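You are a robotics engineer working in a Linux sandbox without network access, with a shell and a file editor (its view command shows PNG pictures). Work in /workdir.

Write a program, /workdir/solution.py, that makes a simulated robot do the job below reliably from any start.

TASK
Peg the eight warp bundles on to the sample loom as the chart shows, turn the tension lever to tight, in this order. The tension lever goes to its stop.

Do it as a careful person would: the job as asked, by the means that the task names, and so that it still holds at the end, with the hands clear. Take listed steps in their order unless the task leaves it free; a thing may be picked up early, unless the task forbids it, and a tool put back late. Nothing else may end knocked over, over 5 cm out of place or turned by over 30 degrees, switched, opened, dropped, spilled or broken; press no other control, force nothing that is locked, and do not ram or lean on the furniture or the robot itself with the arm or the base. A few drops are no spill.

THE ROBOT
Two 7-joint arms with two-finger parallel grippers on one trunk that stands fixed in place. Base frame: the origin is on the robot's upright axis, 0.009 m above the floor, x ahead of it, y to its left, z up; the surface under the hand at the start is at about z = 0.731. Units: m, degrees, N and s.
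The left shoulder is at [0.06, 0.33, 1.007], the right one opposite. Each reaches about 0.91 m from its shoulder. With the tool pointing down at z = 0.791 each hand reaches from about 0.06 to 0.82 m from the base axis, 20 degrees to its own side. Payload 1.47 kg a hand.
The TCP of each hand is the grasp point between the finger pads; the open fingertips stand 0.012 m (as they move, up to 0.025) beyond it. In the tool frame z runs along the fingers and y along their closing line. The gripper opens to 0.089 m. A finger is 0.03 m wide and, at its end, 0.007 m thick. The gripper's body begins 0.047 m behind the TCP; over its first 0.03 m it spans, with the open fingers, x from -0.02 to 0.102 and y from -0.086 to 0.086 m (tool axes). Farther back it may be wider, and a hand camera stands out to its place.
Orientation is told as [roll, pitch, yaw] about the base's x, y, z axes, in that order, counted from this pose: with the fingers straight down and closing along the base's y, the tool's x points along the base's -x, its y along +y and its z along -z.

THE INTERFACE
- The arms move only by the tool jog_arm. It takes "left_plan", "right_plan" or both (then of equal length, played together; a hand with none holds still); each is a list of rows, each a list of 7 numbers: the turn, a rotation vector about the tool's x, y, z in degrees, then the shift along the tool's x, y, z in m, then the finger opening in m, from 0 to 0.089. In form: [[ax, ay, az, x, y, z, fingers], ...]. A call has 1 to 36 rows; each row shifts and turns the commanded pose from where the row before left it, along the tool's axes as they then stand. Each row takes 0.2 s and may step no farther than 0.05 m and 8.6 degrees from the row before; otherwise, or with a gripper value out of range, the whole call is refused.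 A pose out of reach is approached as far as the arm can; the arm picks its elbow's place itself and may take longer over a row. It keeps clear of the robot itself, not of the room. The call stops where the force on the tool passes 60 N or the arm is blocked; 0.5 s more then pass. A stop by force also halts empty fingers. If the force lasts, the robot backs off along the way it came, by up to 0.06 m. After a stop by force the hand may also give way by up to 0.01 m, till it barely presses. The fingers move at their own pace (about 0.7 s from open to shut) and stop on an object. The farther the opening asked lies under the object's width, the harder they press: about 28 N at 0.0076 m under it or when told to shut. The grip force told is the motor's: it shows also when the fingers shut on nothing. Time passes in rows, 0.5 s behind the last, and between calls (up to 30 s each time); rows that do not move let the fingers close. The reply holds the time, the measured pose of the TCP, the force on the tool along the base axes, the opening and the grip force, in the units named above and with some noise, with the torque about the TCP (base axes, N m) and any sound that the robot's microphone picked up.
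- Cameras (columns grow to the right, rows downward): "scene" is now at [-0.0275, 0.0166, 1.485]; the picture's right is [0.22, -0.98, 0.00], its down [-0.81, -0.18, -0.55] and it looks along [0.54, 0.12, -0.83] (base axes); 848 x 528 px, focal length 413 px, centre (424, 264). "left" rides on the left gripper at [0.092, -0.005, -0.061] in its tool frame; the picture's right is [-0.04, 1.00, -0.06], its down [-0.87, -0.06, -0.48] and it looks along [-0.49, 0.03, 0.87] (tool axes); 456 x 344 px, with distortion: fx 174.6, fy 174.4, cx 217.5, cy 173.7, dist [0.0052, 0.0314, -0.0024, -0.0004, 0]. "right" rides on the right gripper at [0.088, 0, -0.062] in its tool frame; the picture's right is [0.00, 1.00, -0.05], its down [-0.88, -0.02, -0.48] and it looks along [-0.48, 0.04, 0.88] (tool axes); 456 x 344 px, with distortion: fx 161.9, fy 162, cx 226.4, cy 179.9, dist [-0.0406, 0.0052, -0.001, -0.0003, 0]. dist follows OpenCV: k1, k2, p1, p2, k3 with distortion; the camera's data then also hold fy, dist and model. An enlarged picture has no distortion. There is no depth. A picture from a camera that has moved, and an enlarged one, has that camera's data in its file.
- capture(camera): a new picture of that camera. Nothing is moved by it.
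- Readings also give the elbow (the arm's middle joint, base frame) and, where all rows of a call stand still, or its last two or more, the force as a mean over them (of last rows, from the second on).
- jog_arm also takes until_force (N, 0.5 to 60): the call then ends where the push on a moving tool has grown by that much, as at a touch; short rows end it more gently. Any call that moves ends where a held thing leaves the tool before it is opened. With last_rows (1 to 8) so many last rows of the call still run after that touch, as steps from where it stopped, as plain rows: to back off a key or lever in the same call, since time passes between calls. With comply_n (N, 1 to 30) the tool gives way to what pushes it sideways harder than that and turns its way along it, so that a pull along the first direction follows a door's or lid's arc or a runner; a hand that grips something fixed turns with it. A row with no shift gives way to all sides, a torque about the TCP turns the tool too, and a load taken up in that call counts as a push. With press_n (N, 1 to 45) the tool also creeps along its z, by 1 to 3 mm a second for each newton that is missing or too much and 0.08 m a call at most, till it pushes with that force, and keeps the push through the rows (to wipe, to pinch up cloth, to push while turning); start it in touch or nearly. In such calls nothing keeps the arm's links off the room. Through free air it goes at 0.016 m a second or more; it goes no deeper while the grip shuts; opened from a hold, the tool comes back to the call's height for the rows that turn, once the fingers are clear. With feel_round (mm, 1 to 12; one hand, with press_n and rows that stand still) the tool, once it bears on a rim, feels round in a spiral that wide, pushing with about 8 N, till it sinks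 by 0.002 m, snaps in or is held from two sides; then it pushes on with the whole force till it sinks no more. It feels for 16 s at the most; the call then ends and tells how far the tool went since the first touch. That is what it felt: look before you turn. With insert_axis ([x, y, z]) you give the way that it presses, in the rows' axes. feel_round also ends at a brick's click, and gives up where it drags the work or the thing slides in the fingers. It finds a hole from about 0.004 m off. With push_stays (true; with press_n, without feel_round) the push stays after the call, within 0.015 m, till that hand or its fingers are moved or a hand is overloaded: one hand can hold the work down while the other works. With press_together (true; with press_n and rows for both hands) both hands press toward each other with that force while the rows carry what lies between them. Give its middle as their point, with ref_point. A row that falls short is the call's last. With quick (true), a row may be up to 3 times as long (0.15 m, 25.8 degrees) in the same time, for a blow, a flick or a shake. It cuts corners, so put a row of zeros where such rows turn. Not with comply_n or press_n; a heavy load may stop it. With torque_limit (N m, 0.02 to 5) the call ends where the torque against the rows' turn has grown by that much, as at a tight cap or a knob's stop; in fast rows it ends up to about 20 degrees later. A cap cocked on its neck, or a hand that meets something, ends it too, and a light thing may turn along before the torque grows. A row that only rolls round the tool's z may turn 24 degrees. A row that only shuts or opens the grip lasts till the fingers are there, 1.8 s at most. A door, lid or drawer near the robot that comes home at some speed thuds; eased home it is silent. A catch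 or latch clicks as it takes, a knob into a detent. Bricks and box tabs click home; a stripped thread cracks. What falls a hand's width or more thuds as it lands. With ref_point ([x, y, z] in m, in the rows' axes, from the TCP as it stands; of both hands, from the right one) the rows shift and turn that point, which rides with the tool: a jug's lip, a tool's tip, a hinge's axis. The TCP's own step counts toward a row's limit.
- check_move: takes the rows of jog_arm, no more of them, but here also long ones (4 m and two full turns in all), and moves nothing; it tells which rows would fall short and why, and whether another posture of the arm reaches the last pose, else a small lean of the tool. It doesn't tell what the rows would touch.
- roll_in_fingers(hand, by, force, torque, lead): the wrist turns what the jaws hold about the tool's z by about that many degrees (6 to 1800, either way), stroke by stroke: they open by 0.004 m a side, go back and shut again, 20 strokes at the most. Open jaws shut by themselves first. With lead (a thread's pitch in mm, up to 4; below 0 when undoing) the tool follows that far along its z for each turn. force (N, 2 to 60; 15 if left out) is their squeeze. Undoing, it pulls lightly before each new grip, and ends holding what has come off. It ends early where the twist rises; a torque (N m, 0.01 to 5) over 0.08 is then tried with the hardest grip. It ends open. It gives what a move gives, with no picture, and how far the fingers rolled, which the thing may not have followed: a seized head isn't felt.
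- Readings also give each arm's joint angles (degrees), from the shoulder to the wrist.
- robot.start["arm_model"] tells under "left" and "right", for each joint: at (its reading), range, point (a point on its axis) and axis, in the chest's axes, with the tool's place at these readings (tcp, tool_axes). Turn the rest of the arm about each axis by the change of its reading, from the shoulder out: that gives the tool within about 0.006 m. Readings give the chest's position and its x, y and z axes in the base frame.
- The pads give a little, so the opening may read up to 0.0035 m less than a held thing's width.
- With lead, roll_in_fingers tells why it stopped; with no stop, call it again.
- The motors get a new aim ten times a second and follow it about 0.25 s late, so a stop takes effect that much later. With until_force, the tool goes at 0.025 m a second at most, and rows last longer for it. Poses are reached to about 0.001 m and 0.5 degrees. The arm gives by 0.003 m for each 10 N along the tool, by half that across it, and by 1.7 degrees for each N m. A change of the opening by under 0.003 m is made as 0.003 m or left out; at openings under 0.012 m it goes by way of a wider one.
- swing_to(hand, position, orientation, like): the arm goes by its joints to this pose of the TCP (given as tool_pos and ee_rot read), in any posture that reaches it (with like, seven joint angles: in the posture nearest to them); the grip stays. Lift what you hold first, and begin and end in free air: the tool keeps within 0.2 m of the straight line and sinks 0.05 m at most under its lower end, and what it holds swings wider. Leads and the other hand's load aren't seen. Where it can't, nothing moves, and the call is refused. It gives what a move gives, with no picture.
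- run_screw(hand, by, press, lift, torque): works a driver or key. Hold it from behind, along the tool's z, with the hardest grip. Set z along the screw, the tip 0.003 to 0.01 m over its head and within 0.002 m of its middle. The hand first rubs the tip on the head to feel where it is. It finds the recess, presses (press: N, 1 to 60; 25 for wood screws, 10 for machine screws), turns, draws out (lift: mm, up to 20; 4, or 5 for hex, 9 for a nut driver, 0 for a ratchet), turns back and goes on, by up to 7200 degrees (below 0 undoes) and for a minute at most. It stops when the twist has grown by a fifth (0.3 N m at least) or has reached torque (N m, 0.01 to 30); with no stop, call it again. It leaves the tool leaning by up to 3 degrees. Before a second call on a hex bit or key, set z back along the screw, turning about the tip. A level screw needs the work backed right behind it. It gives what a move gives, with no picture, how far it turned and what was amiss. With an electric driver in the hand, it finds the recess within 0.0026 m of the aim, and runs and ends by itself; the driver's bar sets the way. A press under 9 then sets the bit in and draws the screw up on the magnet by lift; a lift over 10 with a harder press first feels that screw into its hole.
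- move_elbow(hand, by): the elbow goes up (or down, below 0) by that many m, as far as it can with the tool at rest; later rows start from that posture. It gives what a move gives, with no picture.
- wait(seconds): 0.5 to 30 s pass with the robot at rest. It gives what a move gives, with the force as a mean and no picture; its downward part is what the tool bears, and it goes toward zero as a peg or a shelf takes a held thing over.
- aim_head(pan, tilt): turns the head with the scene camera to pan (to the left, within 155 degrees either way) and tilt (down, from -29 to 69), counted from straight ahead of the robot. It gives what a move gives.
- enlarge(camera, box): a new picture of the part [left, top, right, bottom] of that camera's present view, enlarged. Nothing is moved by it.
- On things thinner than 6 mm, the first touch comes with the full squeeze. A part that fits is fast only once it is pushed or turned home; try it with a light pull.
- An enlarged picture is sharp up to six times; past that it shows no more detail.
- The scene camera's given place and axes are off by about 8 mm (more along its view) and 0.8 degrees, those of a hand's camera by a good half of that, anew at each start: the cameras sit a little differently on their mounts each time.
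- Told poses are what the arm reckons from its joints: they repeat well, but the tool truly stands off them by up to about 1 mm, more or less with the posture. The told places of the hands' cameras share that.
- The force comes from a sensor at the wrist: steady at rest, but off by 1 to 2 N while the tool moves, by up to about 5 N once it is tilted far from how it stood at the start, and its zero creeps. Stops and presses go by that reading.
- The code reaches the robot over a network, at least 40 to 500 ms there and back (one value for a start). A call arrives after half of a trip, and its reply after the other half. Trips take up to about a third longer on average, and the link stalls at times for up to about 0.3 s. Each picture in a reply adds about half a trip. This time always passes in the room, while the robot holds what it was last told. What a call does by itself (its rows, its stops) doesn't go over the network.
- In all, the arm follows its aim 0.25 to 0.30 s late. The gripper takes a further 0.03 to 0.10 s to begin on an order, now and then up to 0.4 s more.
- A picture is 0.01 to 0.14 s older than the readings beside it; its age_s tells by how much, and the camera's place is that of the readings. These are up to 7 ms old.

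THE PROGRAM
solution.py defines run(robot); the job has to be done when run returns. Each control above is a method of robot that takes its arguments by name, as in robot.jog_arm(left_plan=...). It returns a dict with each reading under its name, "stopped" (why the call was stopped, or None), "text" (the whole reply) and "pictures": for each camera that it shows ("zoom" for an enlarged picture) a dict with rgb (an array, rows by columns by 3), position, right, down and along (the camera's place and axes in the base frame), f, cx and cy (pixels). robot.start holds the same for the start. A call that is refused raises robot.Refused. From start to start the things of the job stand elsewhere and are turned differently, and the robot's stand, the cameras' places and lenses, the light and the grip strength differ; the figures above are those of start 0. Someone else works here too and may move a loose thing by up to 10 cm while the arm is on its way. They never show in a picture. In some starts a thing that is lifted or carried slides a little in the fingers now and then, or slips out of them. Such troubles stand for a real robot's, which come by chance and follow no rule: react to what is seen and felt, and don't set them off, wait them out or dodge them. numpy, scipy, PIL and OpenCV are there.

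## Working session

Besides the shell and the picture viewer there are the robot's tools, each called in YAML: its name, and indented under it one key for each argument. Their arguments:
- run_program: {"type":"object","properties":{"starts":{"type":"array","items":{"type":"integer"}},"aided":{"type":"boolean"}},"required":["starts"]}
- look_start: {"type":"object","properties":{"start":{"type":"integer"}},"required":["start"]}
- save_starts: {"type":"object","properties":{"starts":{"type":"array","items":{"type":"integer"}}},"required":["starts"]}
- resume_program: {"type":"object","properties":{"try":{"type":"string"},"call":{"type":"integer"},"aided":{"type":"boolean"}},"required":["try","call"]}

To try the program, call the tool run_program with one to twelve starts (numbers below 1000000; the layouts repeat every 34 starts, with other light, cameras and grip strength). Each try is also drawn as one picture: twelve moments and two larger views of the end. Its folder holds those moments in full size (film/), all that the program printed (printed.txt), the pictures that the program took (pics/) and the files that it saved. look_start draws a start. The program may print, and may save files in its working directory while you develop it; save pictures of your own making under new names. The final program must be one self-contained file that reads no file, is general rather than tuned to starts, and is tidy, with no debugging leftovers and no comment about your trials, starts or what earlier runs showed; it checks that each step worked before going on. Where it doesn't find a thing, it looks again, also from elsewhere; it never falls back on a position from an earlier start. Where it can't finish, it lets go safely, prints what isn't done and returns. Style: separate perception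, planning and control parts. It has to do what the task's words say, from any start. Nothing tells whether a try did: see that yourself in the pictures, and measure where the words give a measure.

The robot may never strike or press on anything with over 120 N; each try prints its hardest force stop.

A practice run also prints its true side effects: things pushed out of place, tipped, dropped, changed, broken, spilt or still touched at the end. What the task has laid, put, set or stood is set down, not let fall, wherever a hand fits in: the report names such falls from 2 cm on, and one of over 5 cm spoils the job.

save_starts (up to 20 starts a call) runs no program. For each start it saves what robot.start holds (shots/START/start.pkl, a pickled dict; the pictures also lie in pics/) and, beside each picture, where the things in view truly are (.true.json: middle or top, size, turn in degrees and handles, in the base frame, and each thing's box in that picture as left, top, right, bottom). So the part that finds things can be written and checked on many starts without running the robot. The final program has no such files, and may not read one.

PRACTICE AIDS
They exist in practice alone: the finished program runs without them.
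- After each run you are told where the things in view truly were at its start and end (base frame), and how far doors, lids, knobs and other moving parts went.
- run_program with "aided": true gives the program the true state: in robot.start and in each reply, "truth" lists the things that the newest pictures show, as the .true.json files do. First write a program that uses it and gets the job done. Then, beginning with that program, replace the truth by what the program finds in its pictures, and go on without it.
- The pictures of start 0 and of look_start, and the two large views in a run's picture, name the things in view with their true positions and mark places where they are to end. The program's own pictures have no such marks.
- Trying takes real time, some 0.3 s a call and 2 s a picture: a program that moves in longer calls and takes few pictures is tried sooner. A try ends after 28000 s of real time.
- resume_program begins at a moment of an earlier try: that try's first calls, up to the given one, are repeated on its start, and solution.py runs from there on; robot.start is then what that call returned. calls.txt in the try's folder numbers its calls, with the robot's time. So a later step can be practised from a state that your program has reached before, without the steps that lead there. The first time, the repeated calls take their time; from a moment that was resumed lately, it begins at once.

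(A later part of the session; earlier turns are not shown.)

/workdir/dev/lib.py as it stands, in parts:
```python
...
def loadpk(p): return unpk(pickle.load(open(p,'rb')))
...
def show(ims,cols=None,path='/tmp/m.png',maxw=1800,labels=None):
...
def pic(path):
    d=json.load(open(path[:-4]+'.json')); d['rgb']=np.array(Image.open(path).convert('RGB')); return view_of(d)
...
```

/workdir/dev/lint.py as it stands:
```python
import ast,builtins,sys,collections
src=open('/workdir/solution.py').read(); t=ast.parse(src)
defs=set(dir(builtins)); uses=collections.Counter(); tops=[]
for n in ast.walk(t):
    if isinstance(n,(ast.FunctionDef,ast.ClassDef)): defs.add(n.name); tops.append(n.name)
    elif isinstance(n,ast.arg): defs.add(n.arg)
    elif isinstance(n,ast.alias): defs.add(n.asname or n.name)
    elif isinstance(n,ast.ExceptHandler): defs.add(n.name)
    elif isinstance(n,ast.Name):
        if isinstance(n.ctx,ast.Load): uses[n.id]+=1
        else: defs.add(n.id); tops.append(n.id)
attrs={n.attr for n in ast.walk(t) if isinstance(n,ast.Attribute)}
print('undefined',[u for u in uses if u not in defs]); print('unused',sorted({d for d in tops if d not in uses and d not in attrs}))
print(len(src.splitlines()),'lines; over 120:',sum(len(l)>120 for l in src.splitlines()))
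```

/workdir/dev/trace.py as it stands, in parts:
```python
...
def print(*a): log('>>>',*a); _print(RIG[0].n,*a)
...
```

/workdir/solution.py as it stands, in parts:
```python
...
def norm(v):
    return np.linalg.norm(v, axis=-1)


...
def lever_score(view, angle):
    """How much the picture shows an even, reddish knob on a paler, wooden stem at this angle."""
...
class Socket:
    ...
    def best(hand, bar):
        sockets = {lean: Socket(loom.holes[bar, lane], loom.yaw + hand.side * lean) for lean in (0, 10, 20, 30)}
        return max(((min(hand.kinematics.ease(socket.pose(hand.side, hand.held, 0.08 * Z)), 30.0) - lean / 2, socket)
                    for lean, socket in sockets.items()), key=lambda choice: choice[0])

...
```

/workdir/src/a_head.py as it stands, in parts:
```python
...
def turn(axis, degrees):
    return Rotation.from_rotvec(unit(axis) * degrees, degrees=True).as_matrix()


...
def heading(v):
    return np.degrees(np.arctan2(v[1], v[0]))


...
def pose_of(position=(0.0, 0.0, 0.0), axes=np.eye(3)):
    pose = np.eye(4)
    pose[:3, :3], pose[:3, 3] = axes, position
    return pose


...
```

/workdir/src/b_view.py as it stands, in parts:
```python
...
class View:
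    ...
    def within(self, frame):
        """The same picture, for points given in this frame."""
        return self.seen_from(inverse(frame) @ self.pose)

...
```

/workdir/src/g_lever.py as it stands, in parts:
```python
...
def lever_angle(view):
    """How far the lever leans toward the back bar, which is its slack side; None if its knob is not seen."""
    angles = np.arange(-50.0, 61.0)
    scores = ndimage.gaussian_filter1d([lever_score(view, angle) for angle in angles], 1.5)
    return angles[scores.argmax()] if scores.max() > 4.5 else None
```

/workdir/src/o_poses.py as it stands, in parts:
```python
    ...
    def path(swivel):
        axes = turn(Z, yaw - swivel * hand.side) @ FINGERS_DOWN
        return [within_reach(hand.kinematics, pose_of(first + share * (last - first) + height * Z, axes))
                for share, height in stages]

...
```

View /tmp/f0.png

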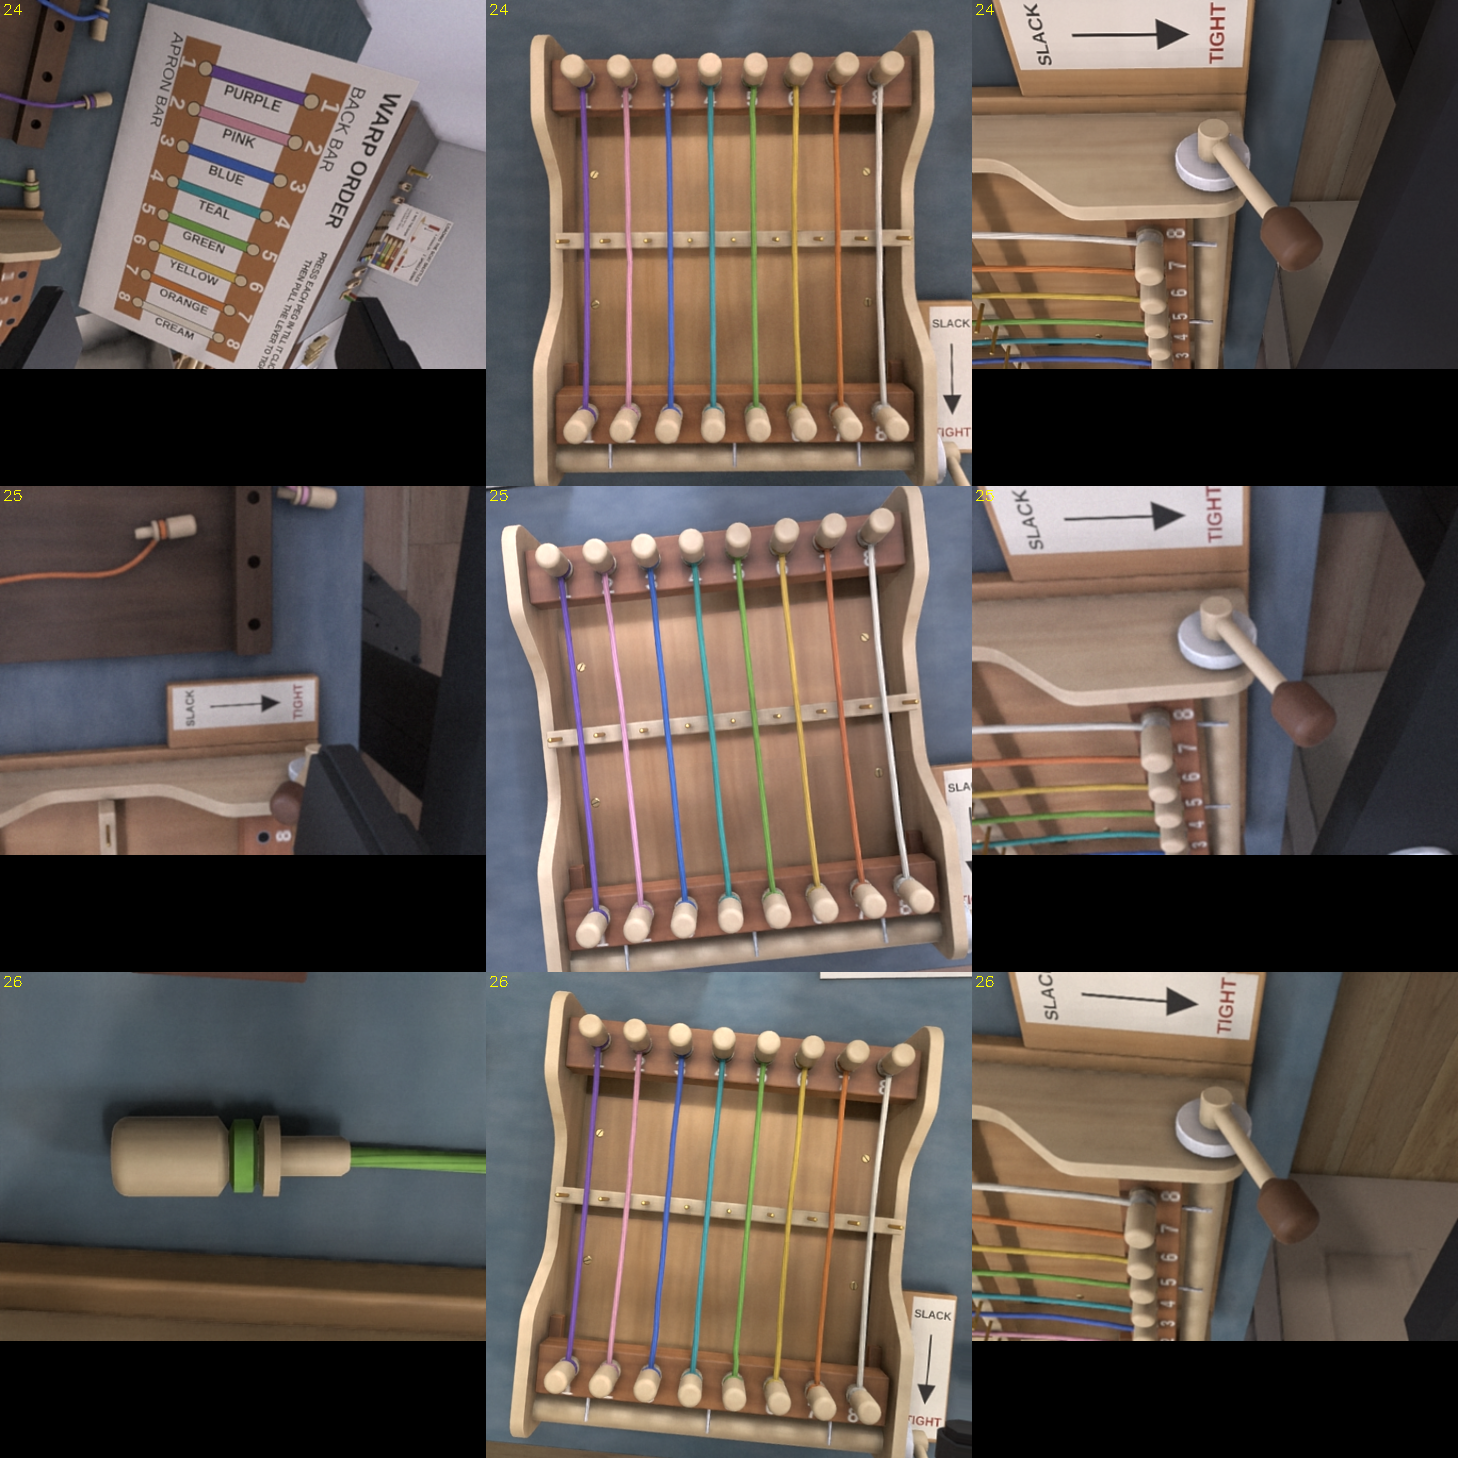

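View /tmp/f1.png

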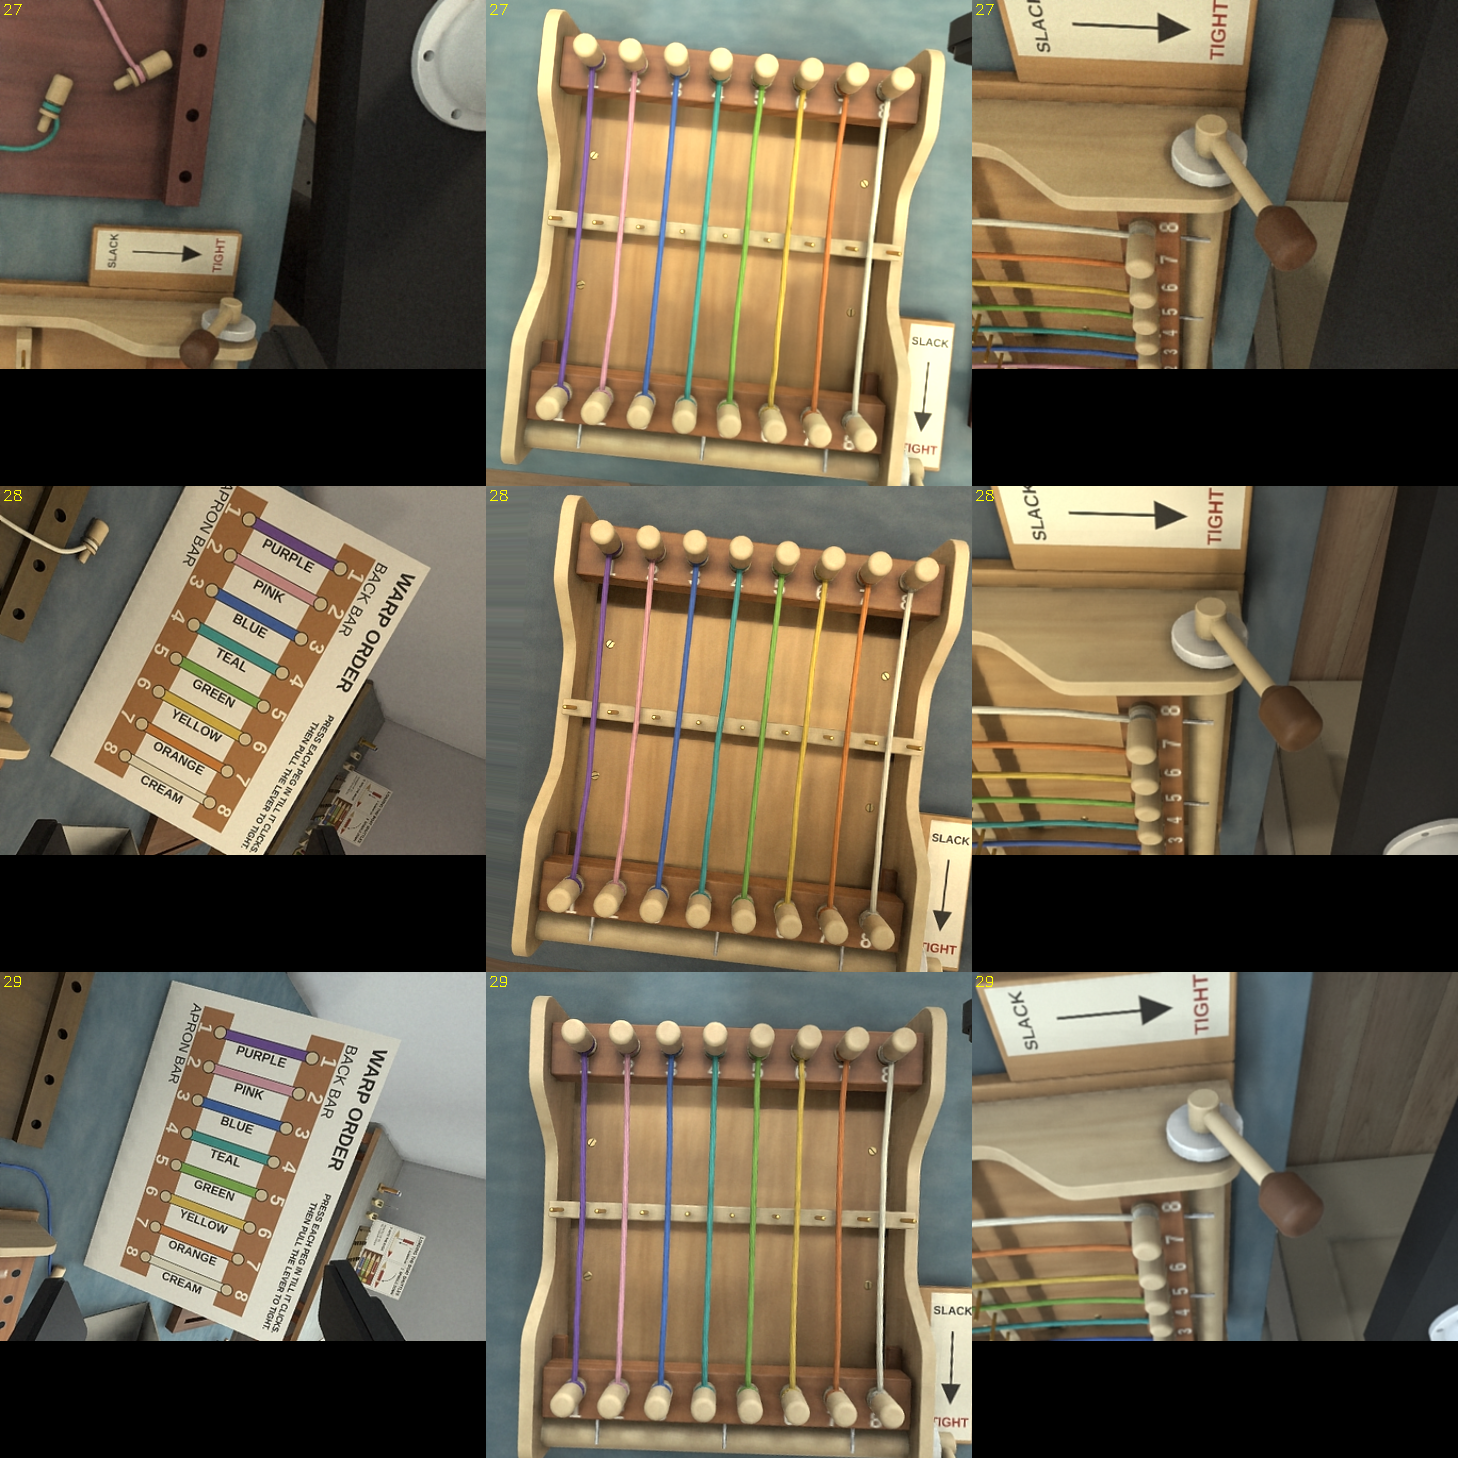

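View /tmp/f2.png

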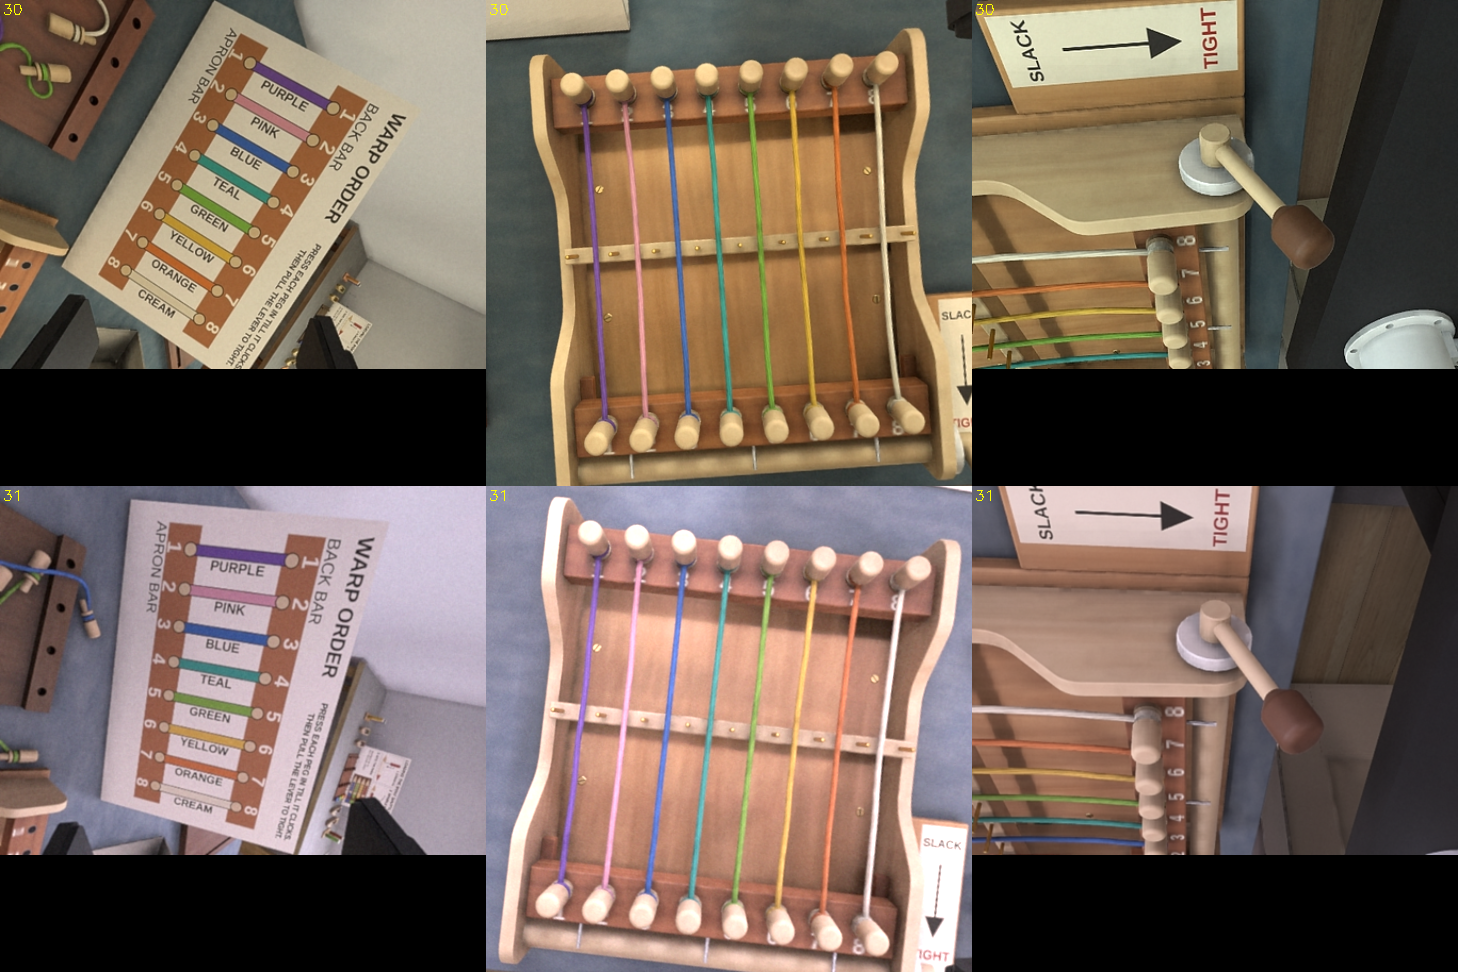

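View /tmp/f3.png

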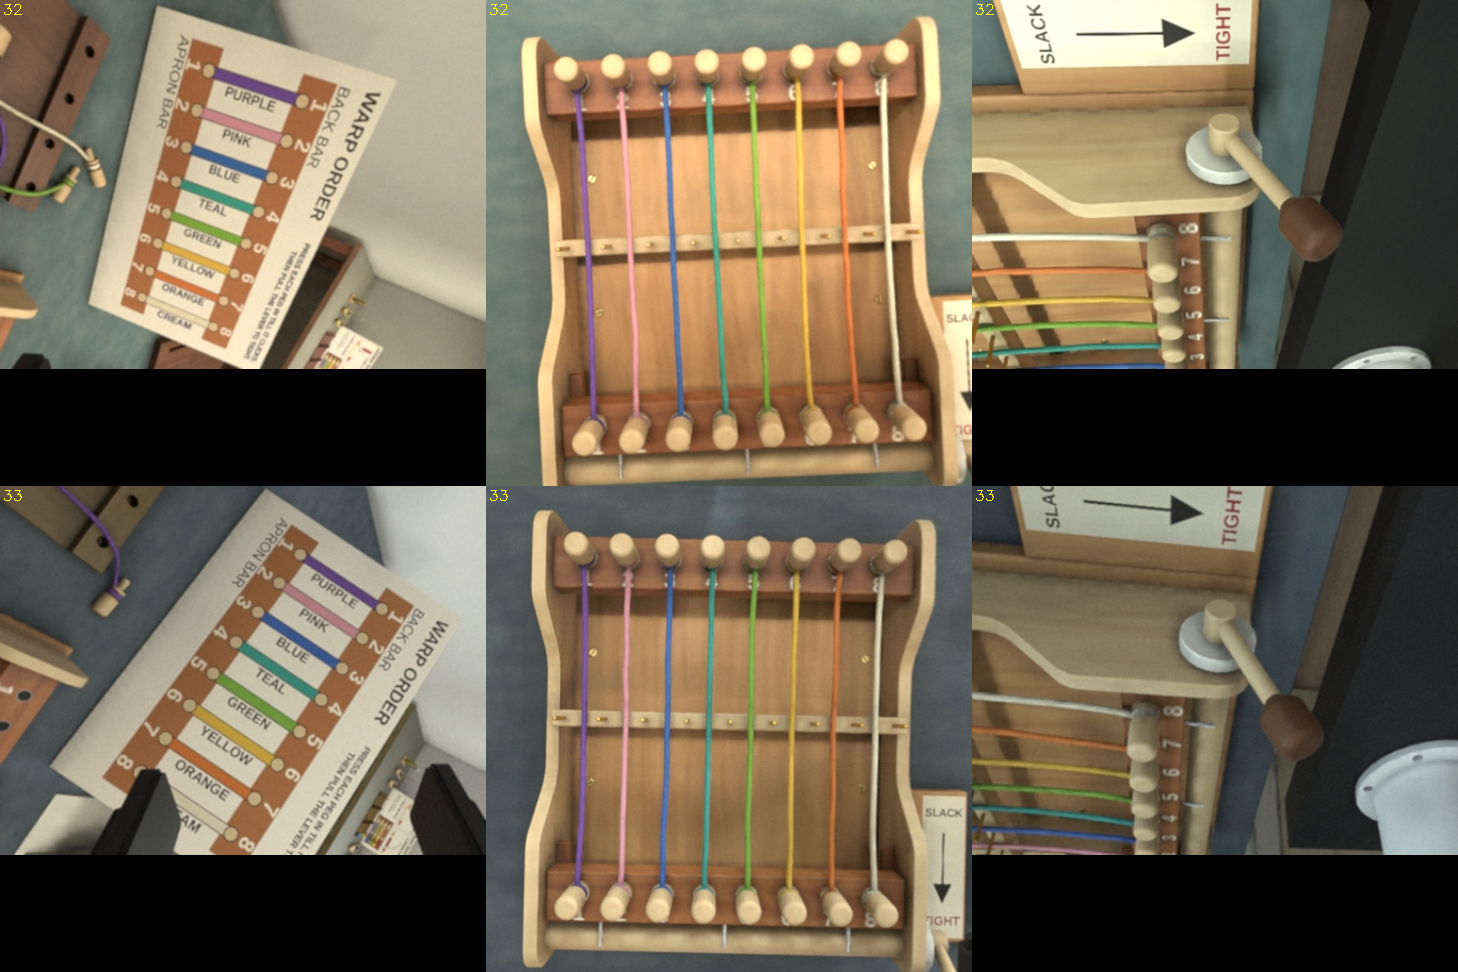

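```bash
cd /workdir; sed -n 1,45p src/c_loom.py; grep -n -B14 -A6 "slipped as it was lifted" src/r_fetch.py; cat dev/pv.py; for s in 25 26 27; do ls runs/034_start$s/pics/0[2-5]?_zoom.png | xargs -n1 basename | cut -c1-3 | tr '\n' ' '; echo; done; for s in 29 30 33; do awk '{ $1=$1; print }' runs/034_start$s/calls.txt | awk 'NF>4' | cut -c1-150 | head -30; done
```

```text
# ======================================================================================
# Perception: the loom
# ======================================================================================

LANES = 8
APRON, BACK = 0, 1
USUAL_PITCH = 0.03
ROUGH_BAR_HEIGHT = 0.80


@dataclass
class Loom:
    """Its frame lies on the apron bar's top amid the holes, x toward the back bar, y toward lane 1."""
    frame: np.ndarray
    pitch: float
    span: float

    @staticmethod
    def from_numbers(numbers):
        return Loom(pose_of(numbers[:3], turn(Z, np.degrees(numbers[3]))), *numbers[4:6])

    def numbers(self):
        return np.r_[self.frame[:3, 3], np.radians(self.yaw), self.pitch, self.span]

    @property
    def yaw(self):
        return heading(self.frame[:3, 0])

    @property
    def holes(self):
        """Indexed by bar and lane."""
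        across = np.outer((LANES - 1) / 2 - np.arange(LANES), Y) * self.pitch
        return apply(self.frame, np.stack([across, across + self.span * X]))

    def point(self, x, y, z):
        return apply(self.frame, [x, y, z])

    def local(self, points):
        return apply(inverse(self.frame), points)


def centre_hole(view, guess):
    """The middle of the round hole near this point, on the point's level; None if there is none.

    A hole's bush may mirror the light, so it is told from the wood by any change of colour.
174-        if not (hand.has_peg if grasp.peg else 0.0005 < hand.width < 0.009):
175-            hand.let_go(grasp.opening)
176-            raise Trouble("the fingers did not get hold")
177-
178-    def lift(self, hand, grasp, bundle):
179-        path = [within_reach(hand.kinematics, self.loom.frame @ pose)
180-                for pose in lift_path(grasp, bundle, self.terrain())]
181-        start = hand.pose
182-        if not hand.move(*path, step=0.005, until_force=9.0) and hand.width > 0.0005:
183-            hand.move(path[0], step=0.02)
184-            hand.move(start, step=0.005, until_force=5.0)
185-            hand.let_go(grasp.opening)
186-            raise Trouble("the bundle is caught on something")
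187-        high = within_reach(hand.kinematics, at_height(hand.aim, self.loom.frame[2, 3] + CARRY_HEIGHT))
188:        insist(hand.width > 0.0005 and hand.move(high, step=0.025, steady=True), "the bundle slipped as it was lifted")
189-
190-    def hangs_alone(self, hand, bundle):
191-        """Whether the bundles that lay near the lifted one are still on the table."""
192-        near = [other for other in self.bundles
193-                if other.lane != bundle.lane and cKDTree(other.points).query(bundle.points)[0].min() < 0.025]
194-        if not near:
exec(open('/workdir/dev/lib.py').read())
# usage: pv.py WIDTH COLS run:call ...
ims=[];labs=[]; W=int(sys.argv[1])
for a in sys.argv[3:]:
    r,n=a.split(':')
    for f in glob.glob(f'/workdir/runs/{r.replace("s","_start")}/d_{int(n):04d}_*'):
        v=loadpk(f); v=v[0] if isinstance(v,list) else v
        im=u8(v.rgb); ims.append(cv2.resize(im,None,fx=W/max(im.shape[:2]),fy=W/max(im.shape[:2]),interpolation=cv2.INTER_AREA)); labs.append(a+' '+f.split('/d_')[1][5:-4])
show(ims,int(sys.argv[2]),labels=labs)
021 023 026 028 031 033 034 039 040 041 042 044 049 050 051 052 053 
021 023 026 028 031 033 034 039 040 042 043 044 049 050 051 053 054 058 
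022 024 027 029 032 034 035 040 041 042 044 045 050 051 052 053 054 
```

```bash
cd /workdir; cat > dev/final2.py <<'E'
import sys,glob; sys.path.insert(0,'/workdir/dev')
from lib import *
# true back peg of lane 1, apron peg of lane 1 at the end
T={24:([.58,.11,.819],[.341,.108]),25:([.591,.167,.834],[.353,.142]),26:([.696,.267,.815],[.458,.29]),27:([.584,.088,.821],[.346,.113]),28:([.596,.154,.826],[.358,.183]),
29:([.663,.175,.835],[.424,.184]),30:([.542,.285,.825],[.304,.268]),31:([.626,.08,.827],[.388,.107]),32:([.534,.21,.82],[.295,.199]),33:([.544,.376,.82],[.305,.382])}
ref=loadpk(glob.glob('runs/033_start90/d_*_loom.pkl')[0])[0]; span=ref[5]; dz=ref[2]-.834
for s,(b,a) in T.items():
    yaw=heading(np.array(b[:2])-a); R=turn(Z,yaw); frame=pose_of(np.array(b)+R@[-span,-.105,dz],R)
    fs=sorted(glob.glob(f'runs/034_start{s}/pics/*_zoom.png'),key=lambda f:int(os.path.basename(f).split('_')[0]))
    print(s,'before',lever_angle(pic(fs[-7]).within(frame)),'after',lever_angle(pic(fs[-6]).within(frame)))
show([np.array(Image.open(f'runs/034_start{s}/pics/{n:03d}_zoom.png').convert('RGB')) for s,n in((25,34),(26,34),(27,35))],3,labels=[25,26,27])
E
rm -f /tmp/m.png; python3 -B dev/final2.py
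```

```text
24 before 35.0 after -28.0
25 before 35.0 after -30.0
26 before 31.0 after -15.0
27 before 33.0 after -26.0
28 before 33.0 after -21.0
29 before 33.0 after -22.0
30 before 34.0 after -25.0
31 before 34.0 after -31.0
32 before 29.0 after -25.0
33 before 31.0 after -16.0
```

View /tmp/m.png

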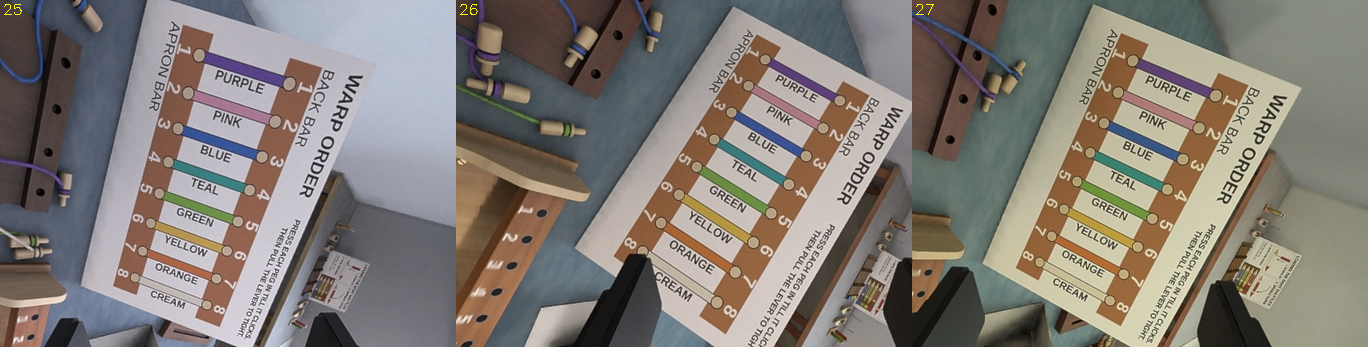

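View /workdir/runs/034_start29/film.png

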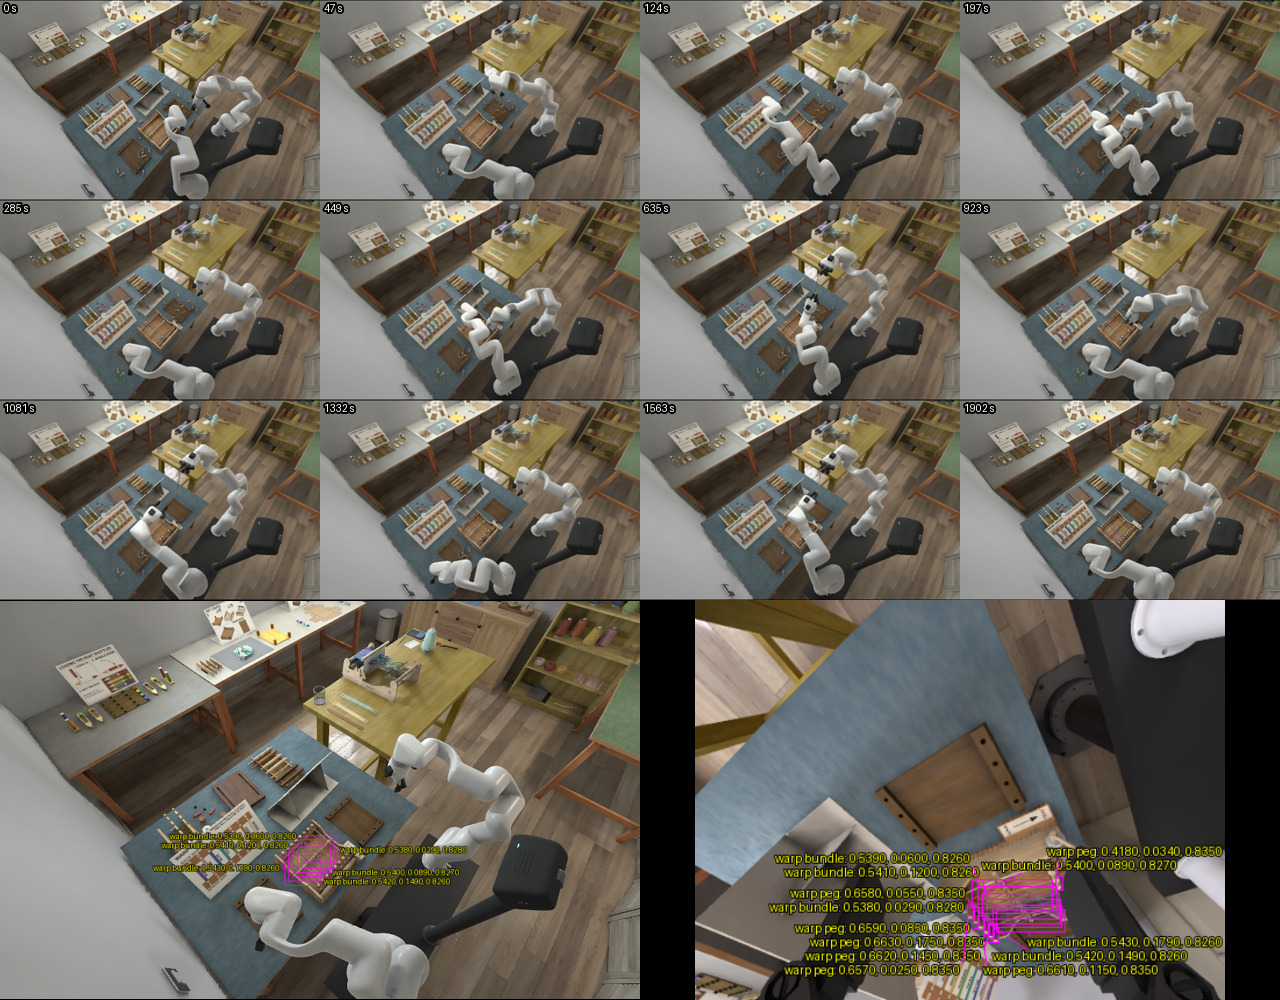

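```bash
cd /workdir; cat > dev/final3.py <<'E'
exec(open('dev/final2.py').read().split('for s,(b,a)')[0])
print('slack span',span)
# true peg pairs at the end (mm)
pairs={24:[(580,110,341,108),(581,80,342,78),(581,50,342,48),(581,20,342,18),(582,-10,343,-12)],
26:[(696,267,458,290),(693,237,455,261),(690,207,452,231),(687,178,449,201),(684,148,446,171)],
31:[(626,80,388,107),(622,50,385,77),(619,20,381,47),(616,-10,378,17),(612,-39,374,-12)],
33:[(544,376,305,382),(544,346,305,352),(543,316,304,322),(542,286,303,292),(542,256,303,262)],
111:[(610,212,371,201),(611,182,373,171),(613,152,374,141),(614,122,375,111),(616,92,377,81)]}
for s,p in pairs.items(): p=np.array(p,float); print(s,'true span',norm(p[:,:2]-p[:,2:]).mean().round(1))
for s,(b,a) in T.items():
    yaw=heading(np.array(b[:2])-a); R=turn(Z,yaw)
    fs=sorted(glob.glob(f'runs/034_start{s}/pics/*_zoom.png'),key=lambda f:int(os.path.basename(f).split('_')[0]))
    v0,v1=pic(fs[-7]),pic(fs[-6]); A=np.arange(-36.,-10); best=[]
    for dx in np.arange(-.012,.0121,.002):
        for h in np.arange(-.012,.0121,.002):
            F=pose_of(np.array(b)+R@[-span+dx,-.105,dz+h],R); w=v1.within(F)
            s0=lever_score(v0.within(F),35.)
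            if s0<4: continue
            sc=[lever_score(w,x) for x in A]; best.append((s0+max(sc),A[np.argmax(sc)],round(dx*1000),round(h*1000)))
    print(s,'angle, pivot offset mm',[tuple(map(float,x[1:])) for x in sorted(best)[::-1][:2]])
E
python3 -B dev/final3.py; md5sum solution.py runs/034_start24/solution.py
```

```text
slack span 0.230503344505917
24 true span 239.0
26 true span 239.1
31 true span 239.3
33 true span 239.1
111 true span 239.1
24 angle, pivot offset mm [(-23.0, -2.0, -4.0), (-24.0, -2.0, -2.0)]
25 angle, pivot offset mm [(-23.0, -4.0, -6.0), (-23.0, -4.0, -4.0)]
26 angle, pivot offset mm [(-23.0, 0.0, 8.0), (-12.0, -4.0, 2.0)]
27 angle, pivot offset mm [(-24.0, -2.0, 0.0), (-22.0, -4.0, 0.0)]
28 angle, pivot offset mm [(-23.0, 0.0, 6.0), (-20.0, -2.0, 4.0)]
29 angle, pivot offset mm [(-23.0, 0.0, 2.0), (-24.0, 0.0, 4.0)]
30 angle, pivot offset mm [(-22.0, -2.0, -2.0), (-26.0, 0.0, 0.0)]
31 angle, pivot offset mm [(-24.0, -4.0, -4.0), (-22.0, -6.0, -4.0)]
32 angle, pivot offset mm [(-24.0, -4.0, 6.0), (-21.0, -6.0, 4.0)]
33 angle, pivot offset mm [(-23.0, 0.0, 8.0), (-21.0, -2.0, 6.0)]
958418fe742c7a6de76c2dac560d9911  solution.py
958418fe742c7a6de76c2dac560d9911  runs/034_start24/solution.py
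```

```bash
cd /workdir; grep -nE "^(import|from) " solution.py; grep -nE "print\(|truth|pickle|\.save|imread|open\(" solution.py; grep -nE "^# [A-Z]" solution.py; grep -niE "trial|earlier run|debug|todo|start [0-9]" solution.py; python3 dev/lint.py
```

```text
4:from below, along the peg's axis. Both hands then lay the cord into its lane and press the pegs home.
7:import itertools
8:from dataclasses import dataclass
10:import cv2
11:import numpy as np
12:from scipy import ndimage, optimize
13:from scipy.spatial import cKDTree
14:from scipy.spatial.transform import Rotation
615:def footprint(points):
688:    return np.any([footprint(view.on_level(view.project(four), LYING)) for four in corners], 0)
1322:        print(f"Setback: {trouble}.")
1676:        pegs = find_pegs(view, footprint(corners) & (~LOOM_AREA | (abs(y) < 0.1)))
2226:            print(f"Not done: lanes {', '.join(lanes)} are not pegged on as the chart shows.")
2228:            print("Not done: the lever is not at tight.")
2230:            print("All bundles are pegged on as the chart shows, and the lever is at tight.")
20:# Geometry
100:# Perception: pictures
194:# Perception: the loom
334:# Perception: one peg
337:# Along a peg's axis, counted from the face of its flange that seats on a bar.
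342:# Place along the axis, radius, and whether the ring shows as a sharp edge.
350:# How far from a peg's edges those of a picture are looked for, round by round.
516:# Perception: the chart and its colours
584:# Perception: the bundles on the table (all in the loom's frame)
829:# Perception: the tension lever (in the loom's frame)
863:# Planning: the arms
933:# Planning: taking a bundle off the table (all in the loom's frame)
941:# From x, to x, from y, to y, top.
1189:# Planning: a bundle between two hands, and the lever
1298:# Control: moving and looking
1554:# Control: getting to know the workplace
1557:# The x and y looked at, distance, tilt.
1560:# Distance, yaw of the tool, tilt, heading of the tilt.
1623:# Control: fetching bundles from the table
1626:# In the loom's frame: x and y looked at, half the width seen, distance, tilt, heading of the tilt.
1850:# Control: getting both pegs of a bundle the right way into the hands
1996:# Control: pegging a bundle on to the loom
2106:# Control: the tension lever
2155:# The job
undefined []
unused ['_', '__init__']
2243 lines; over 120: 0
```

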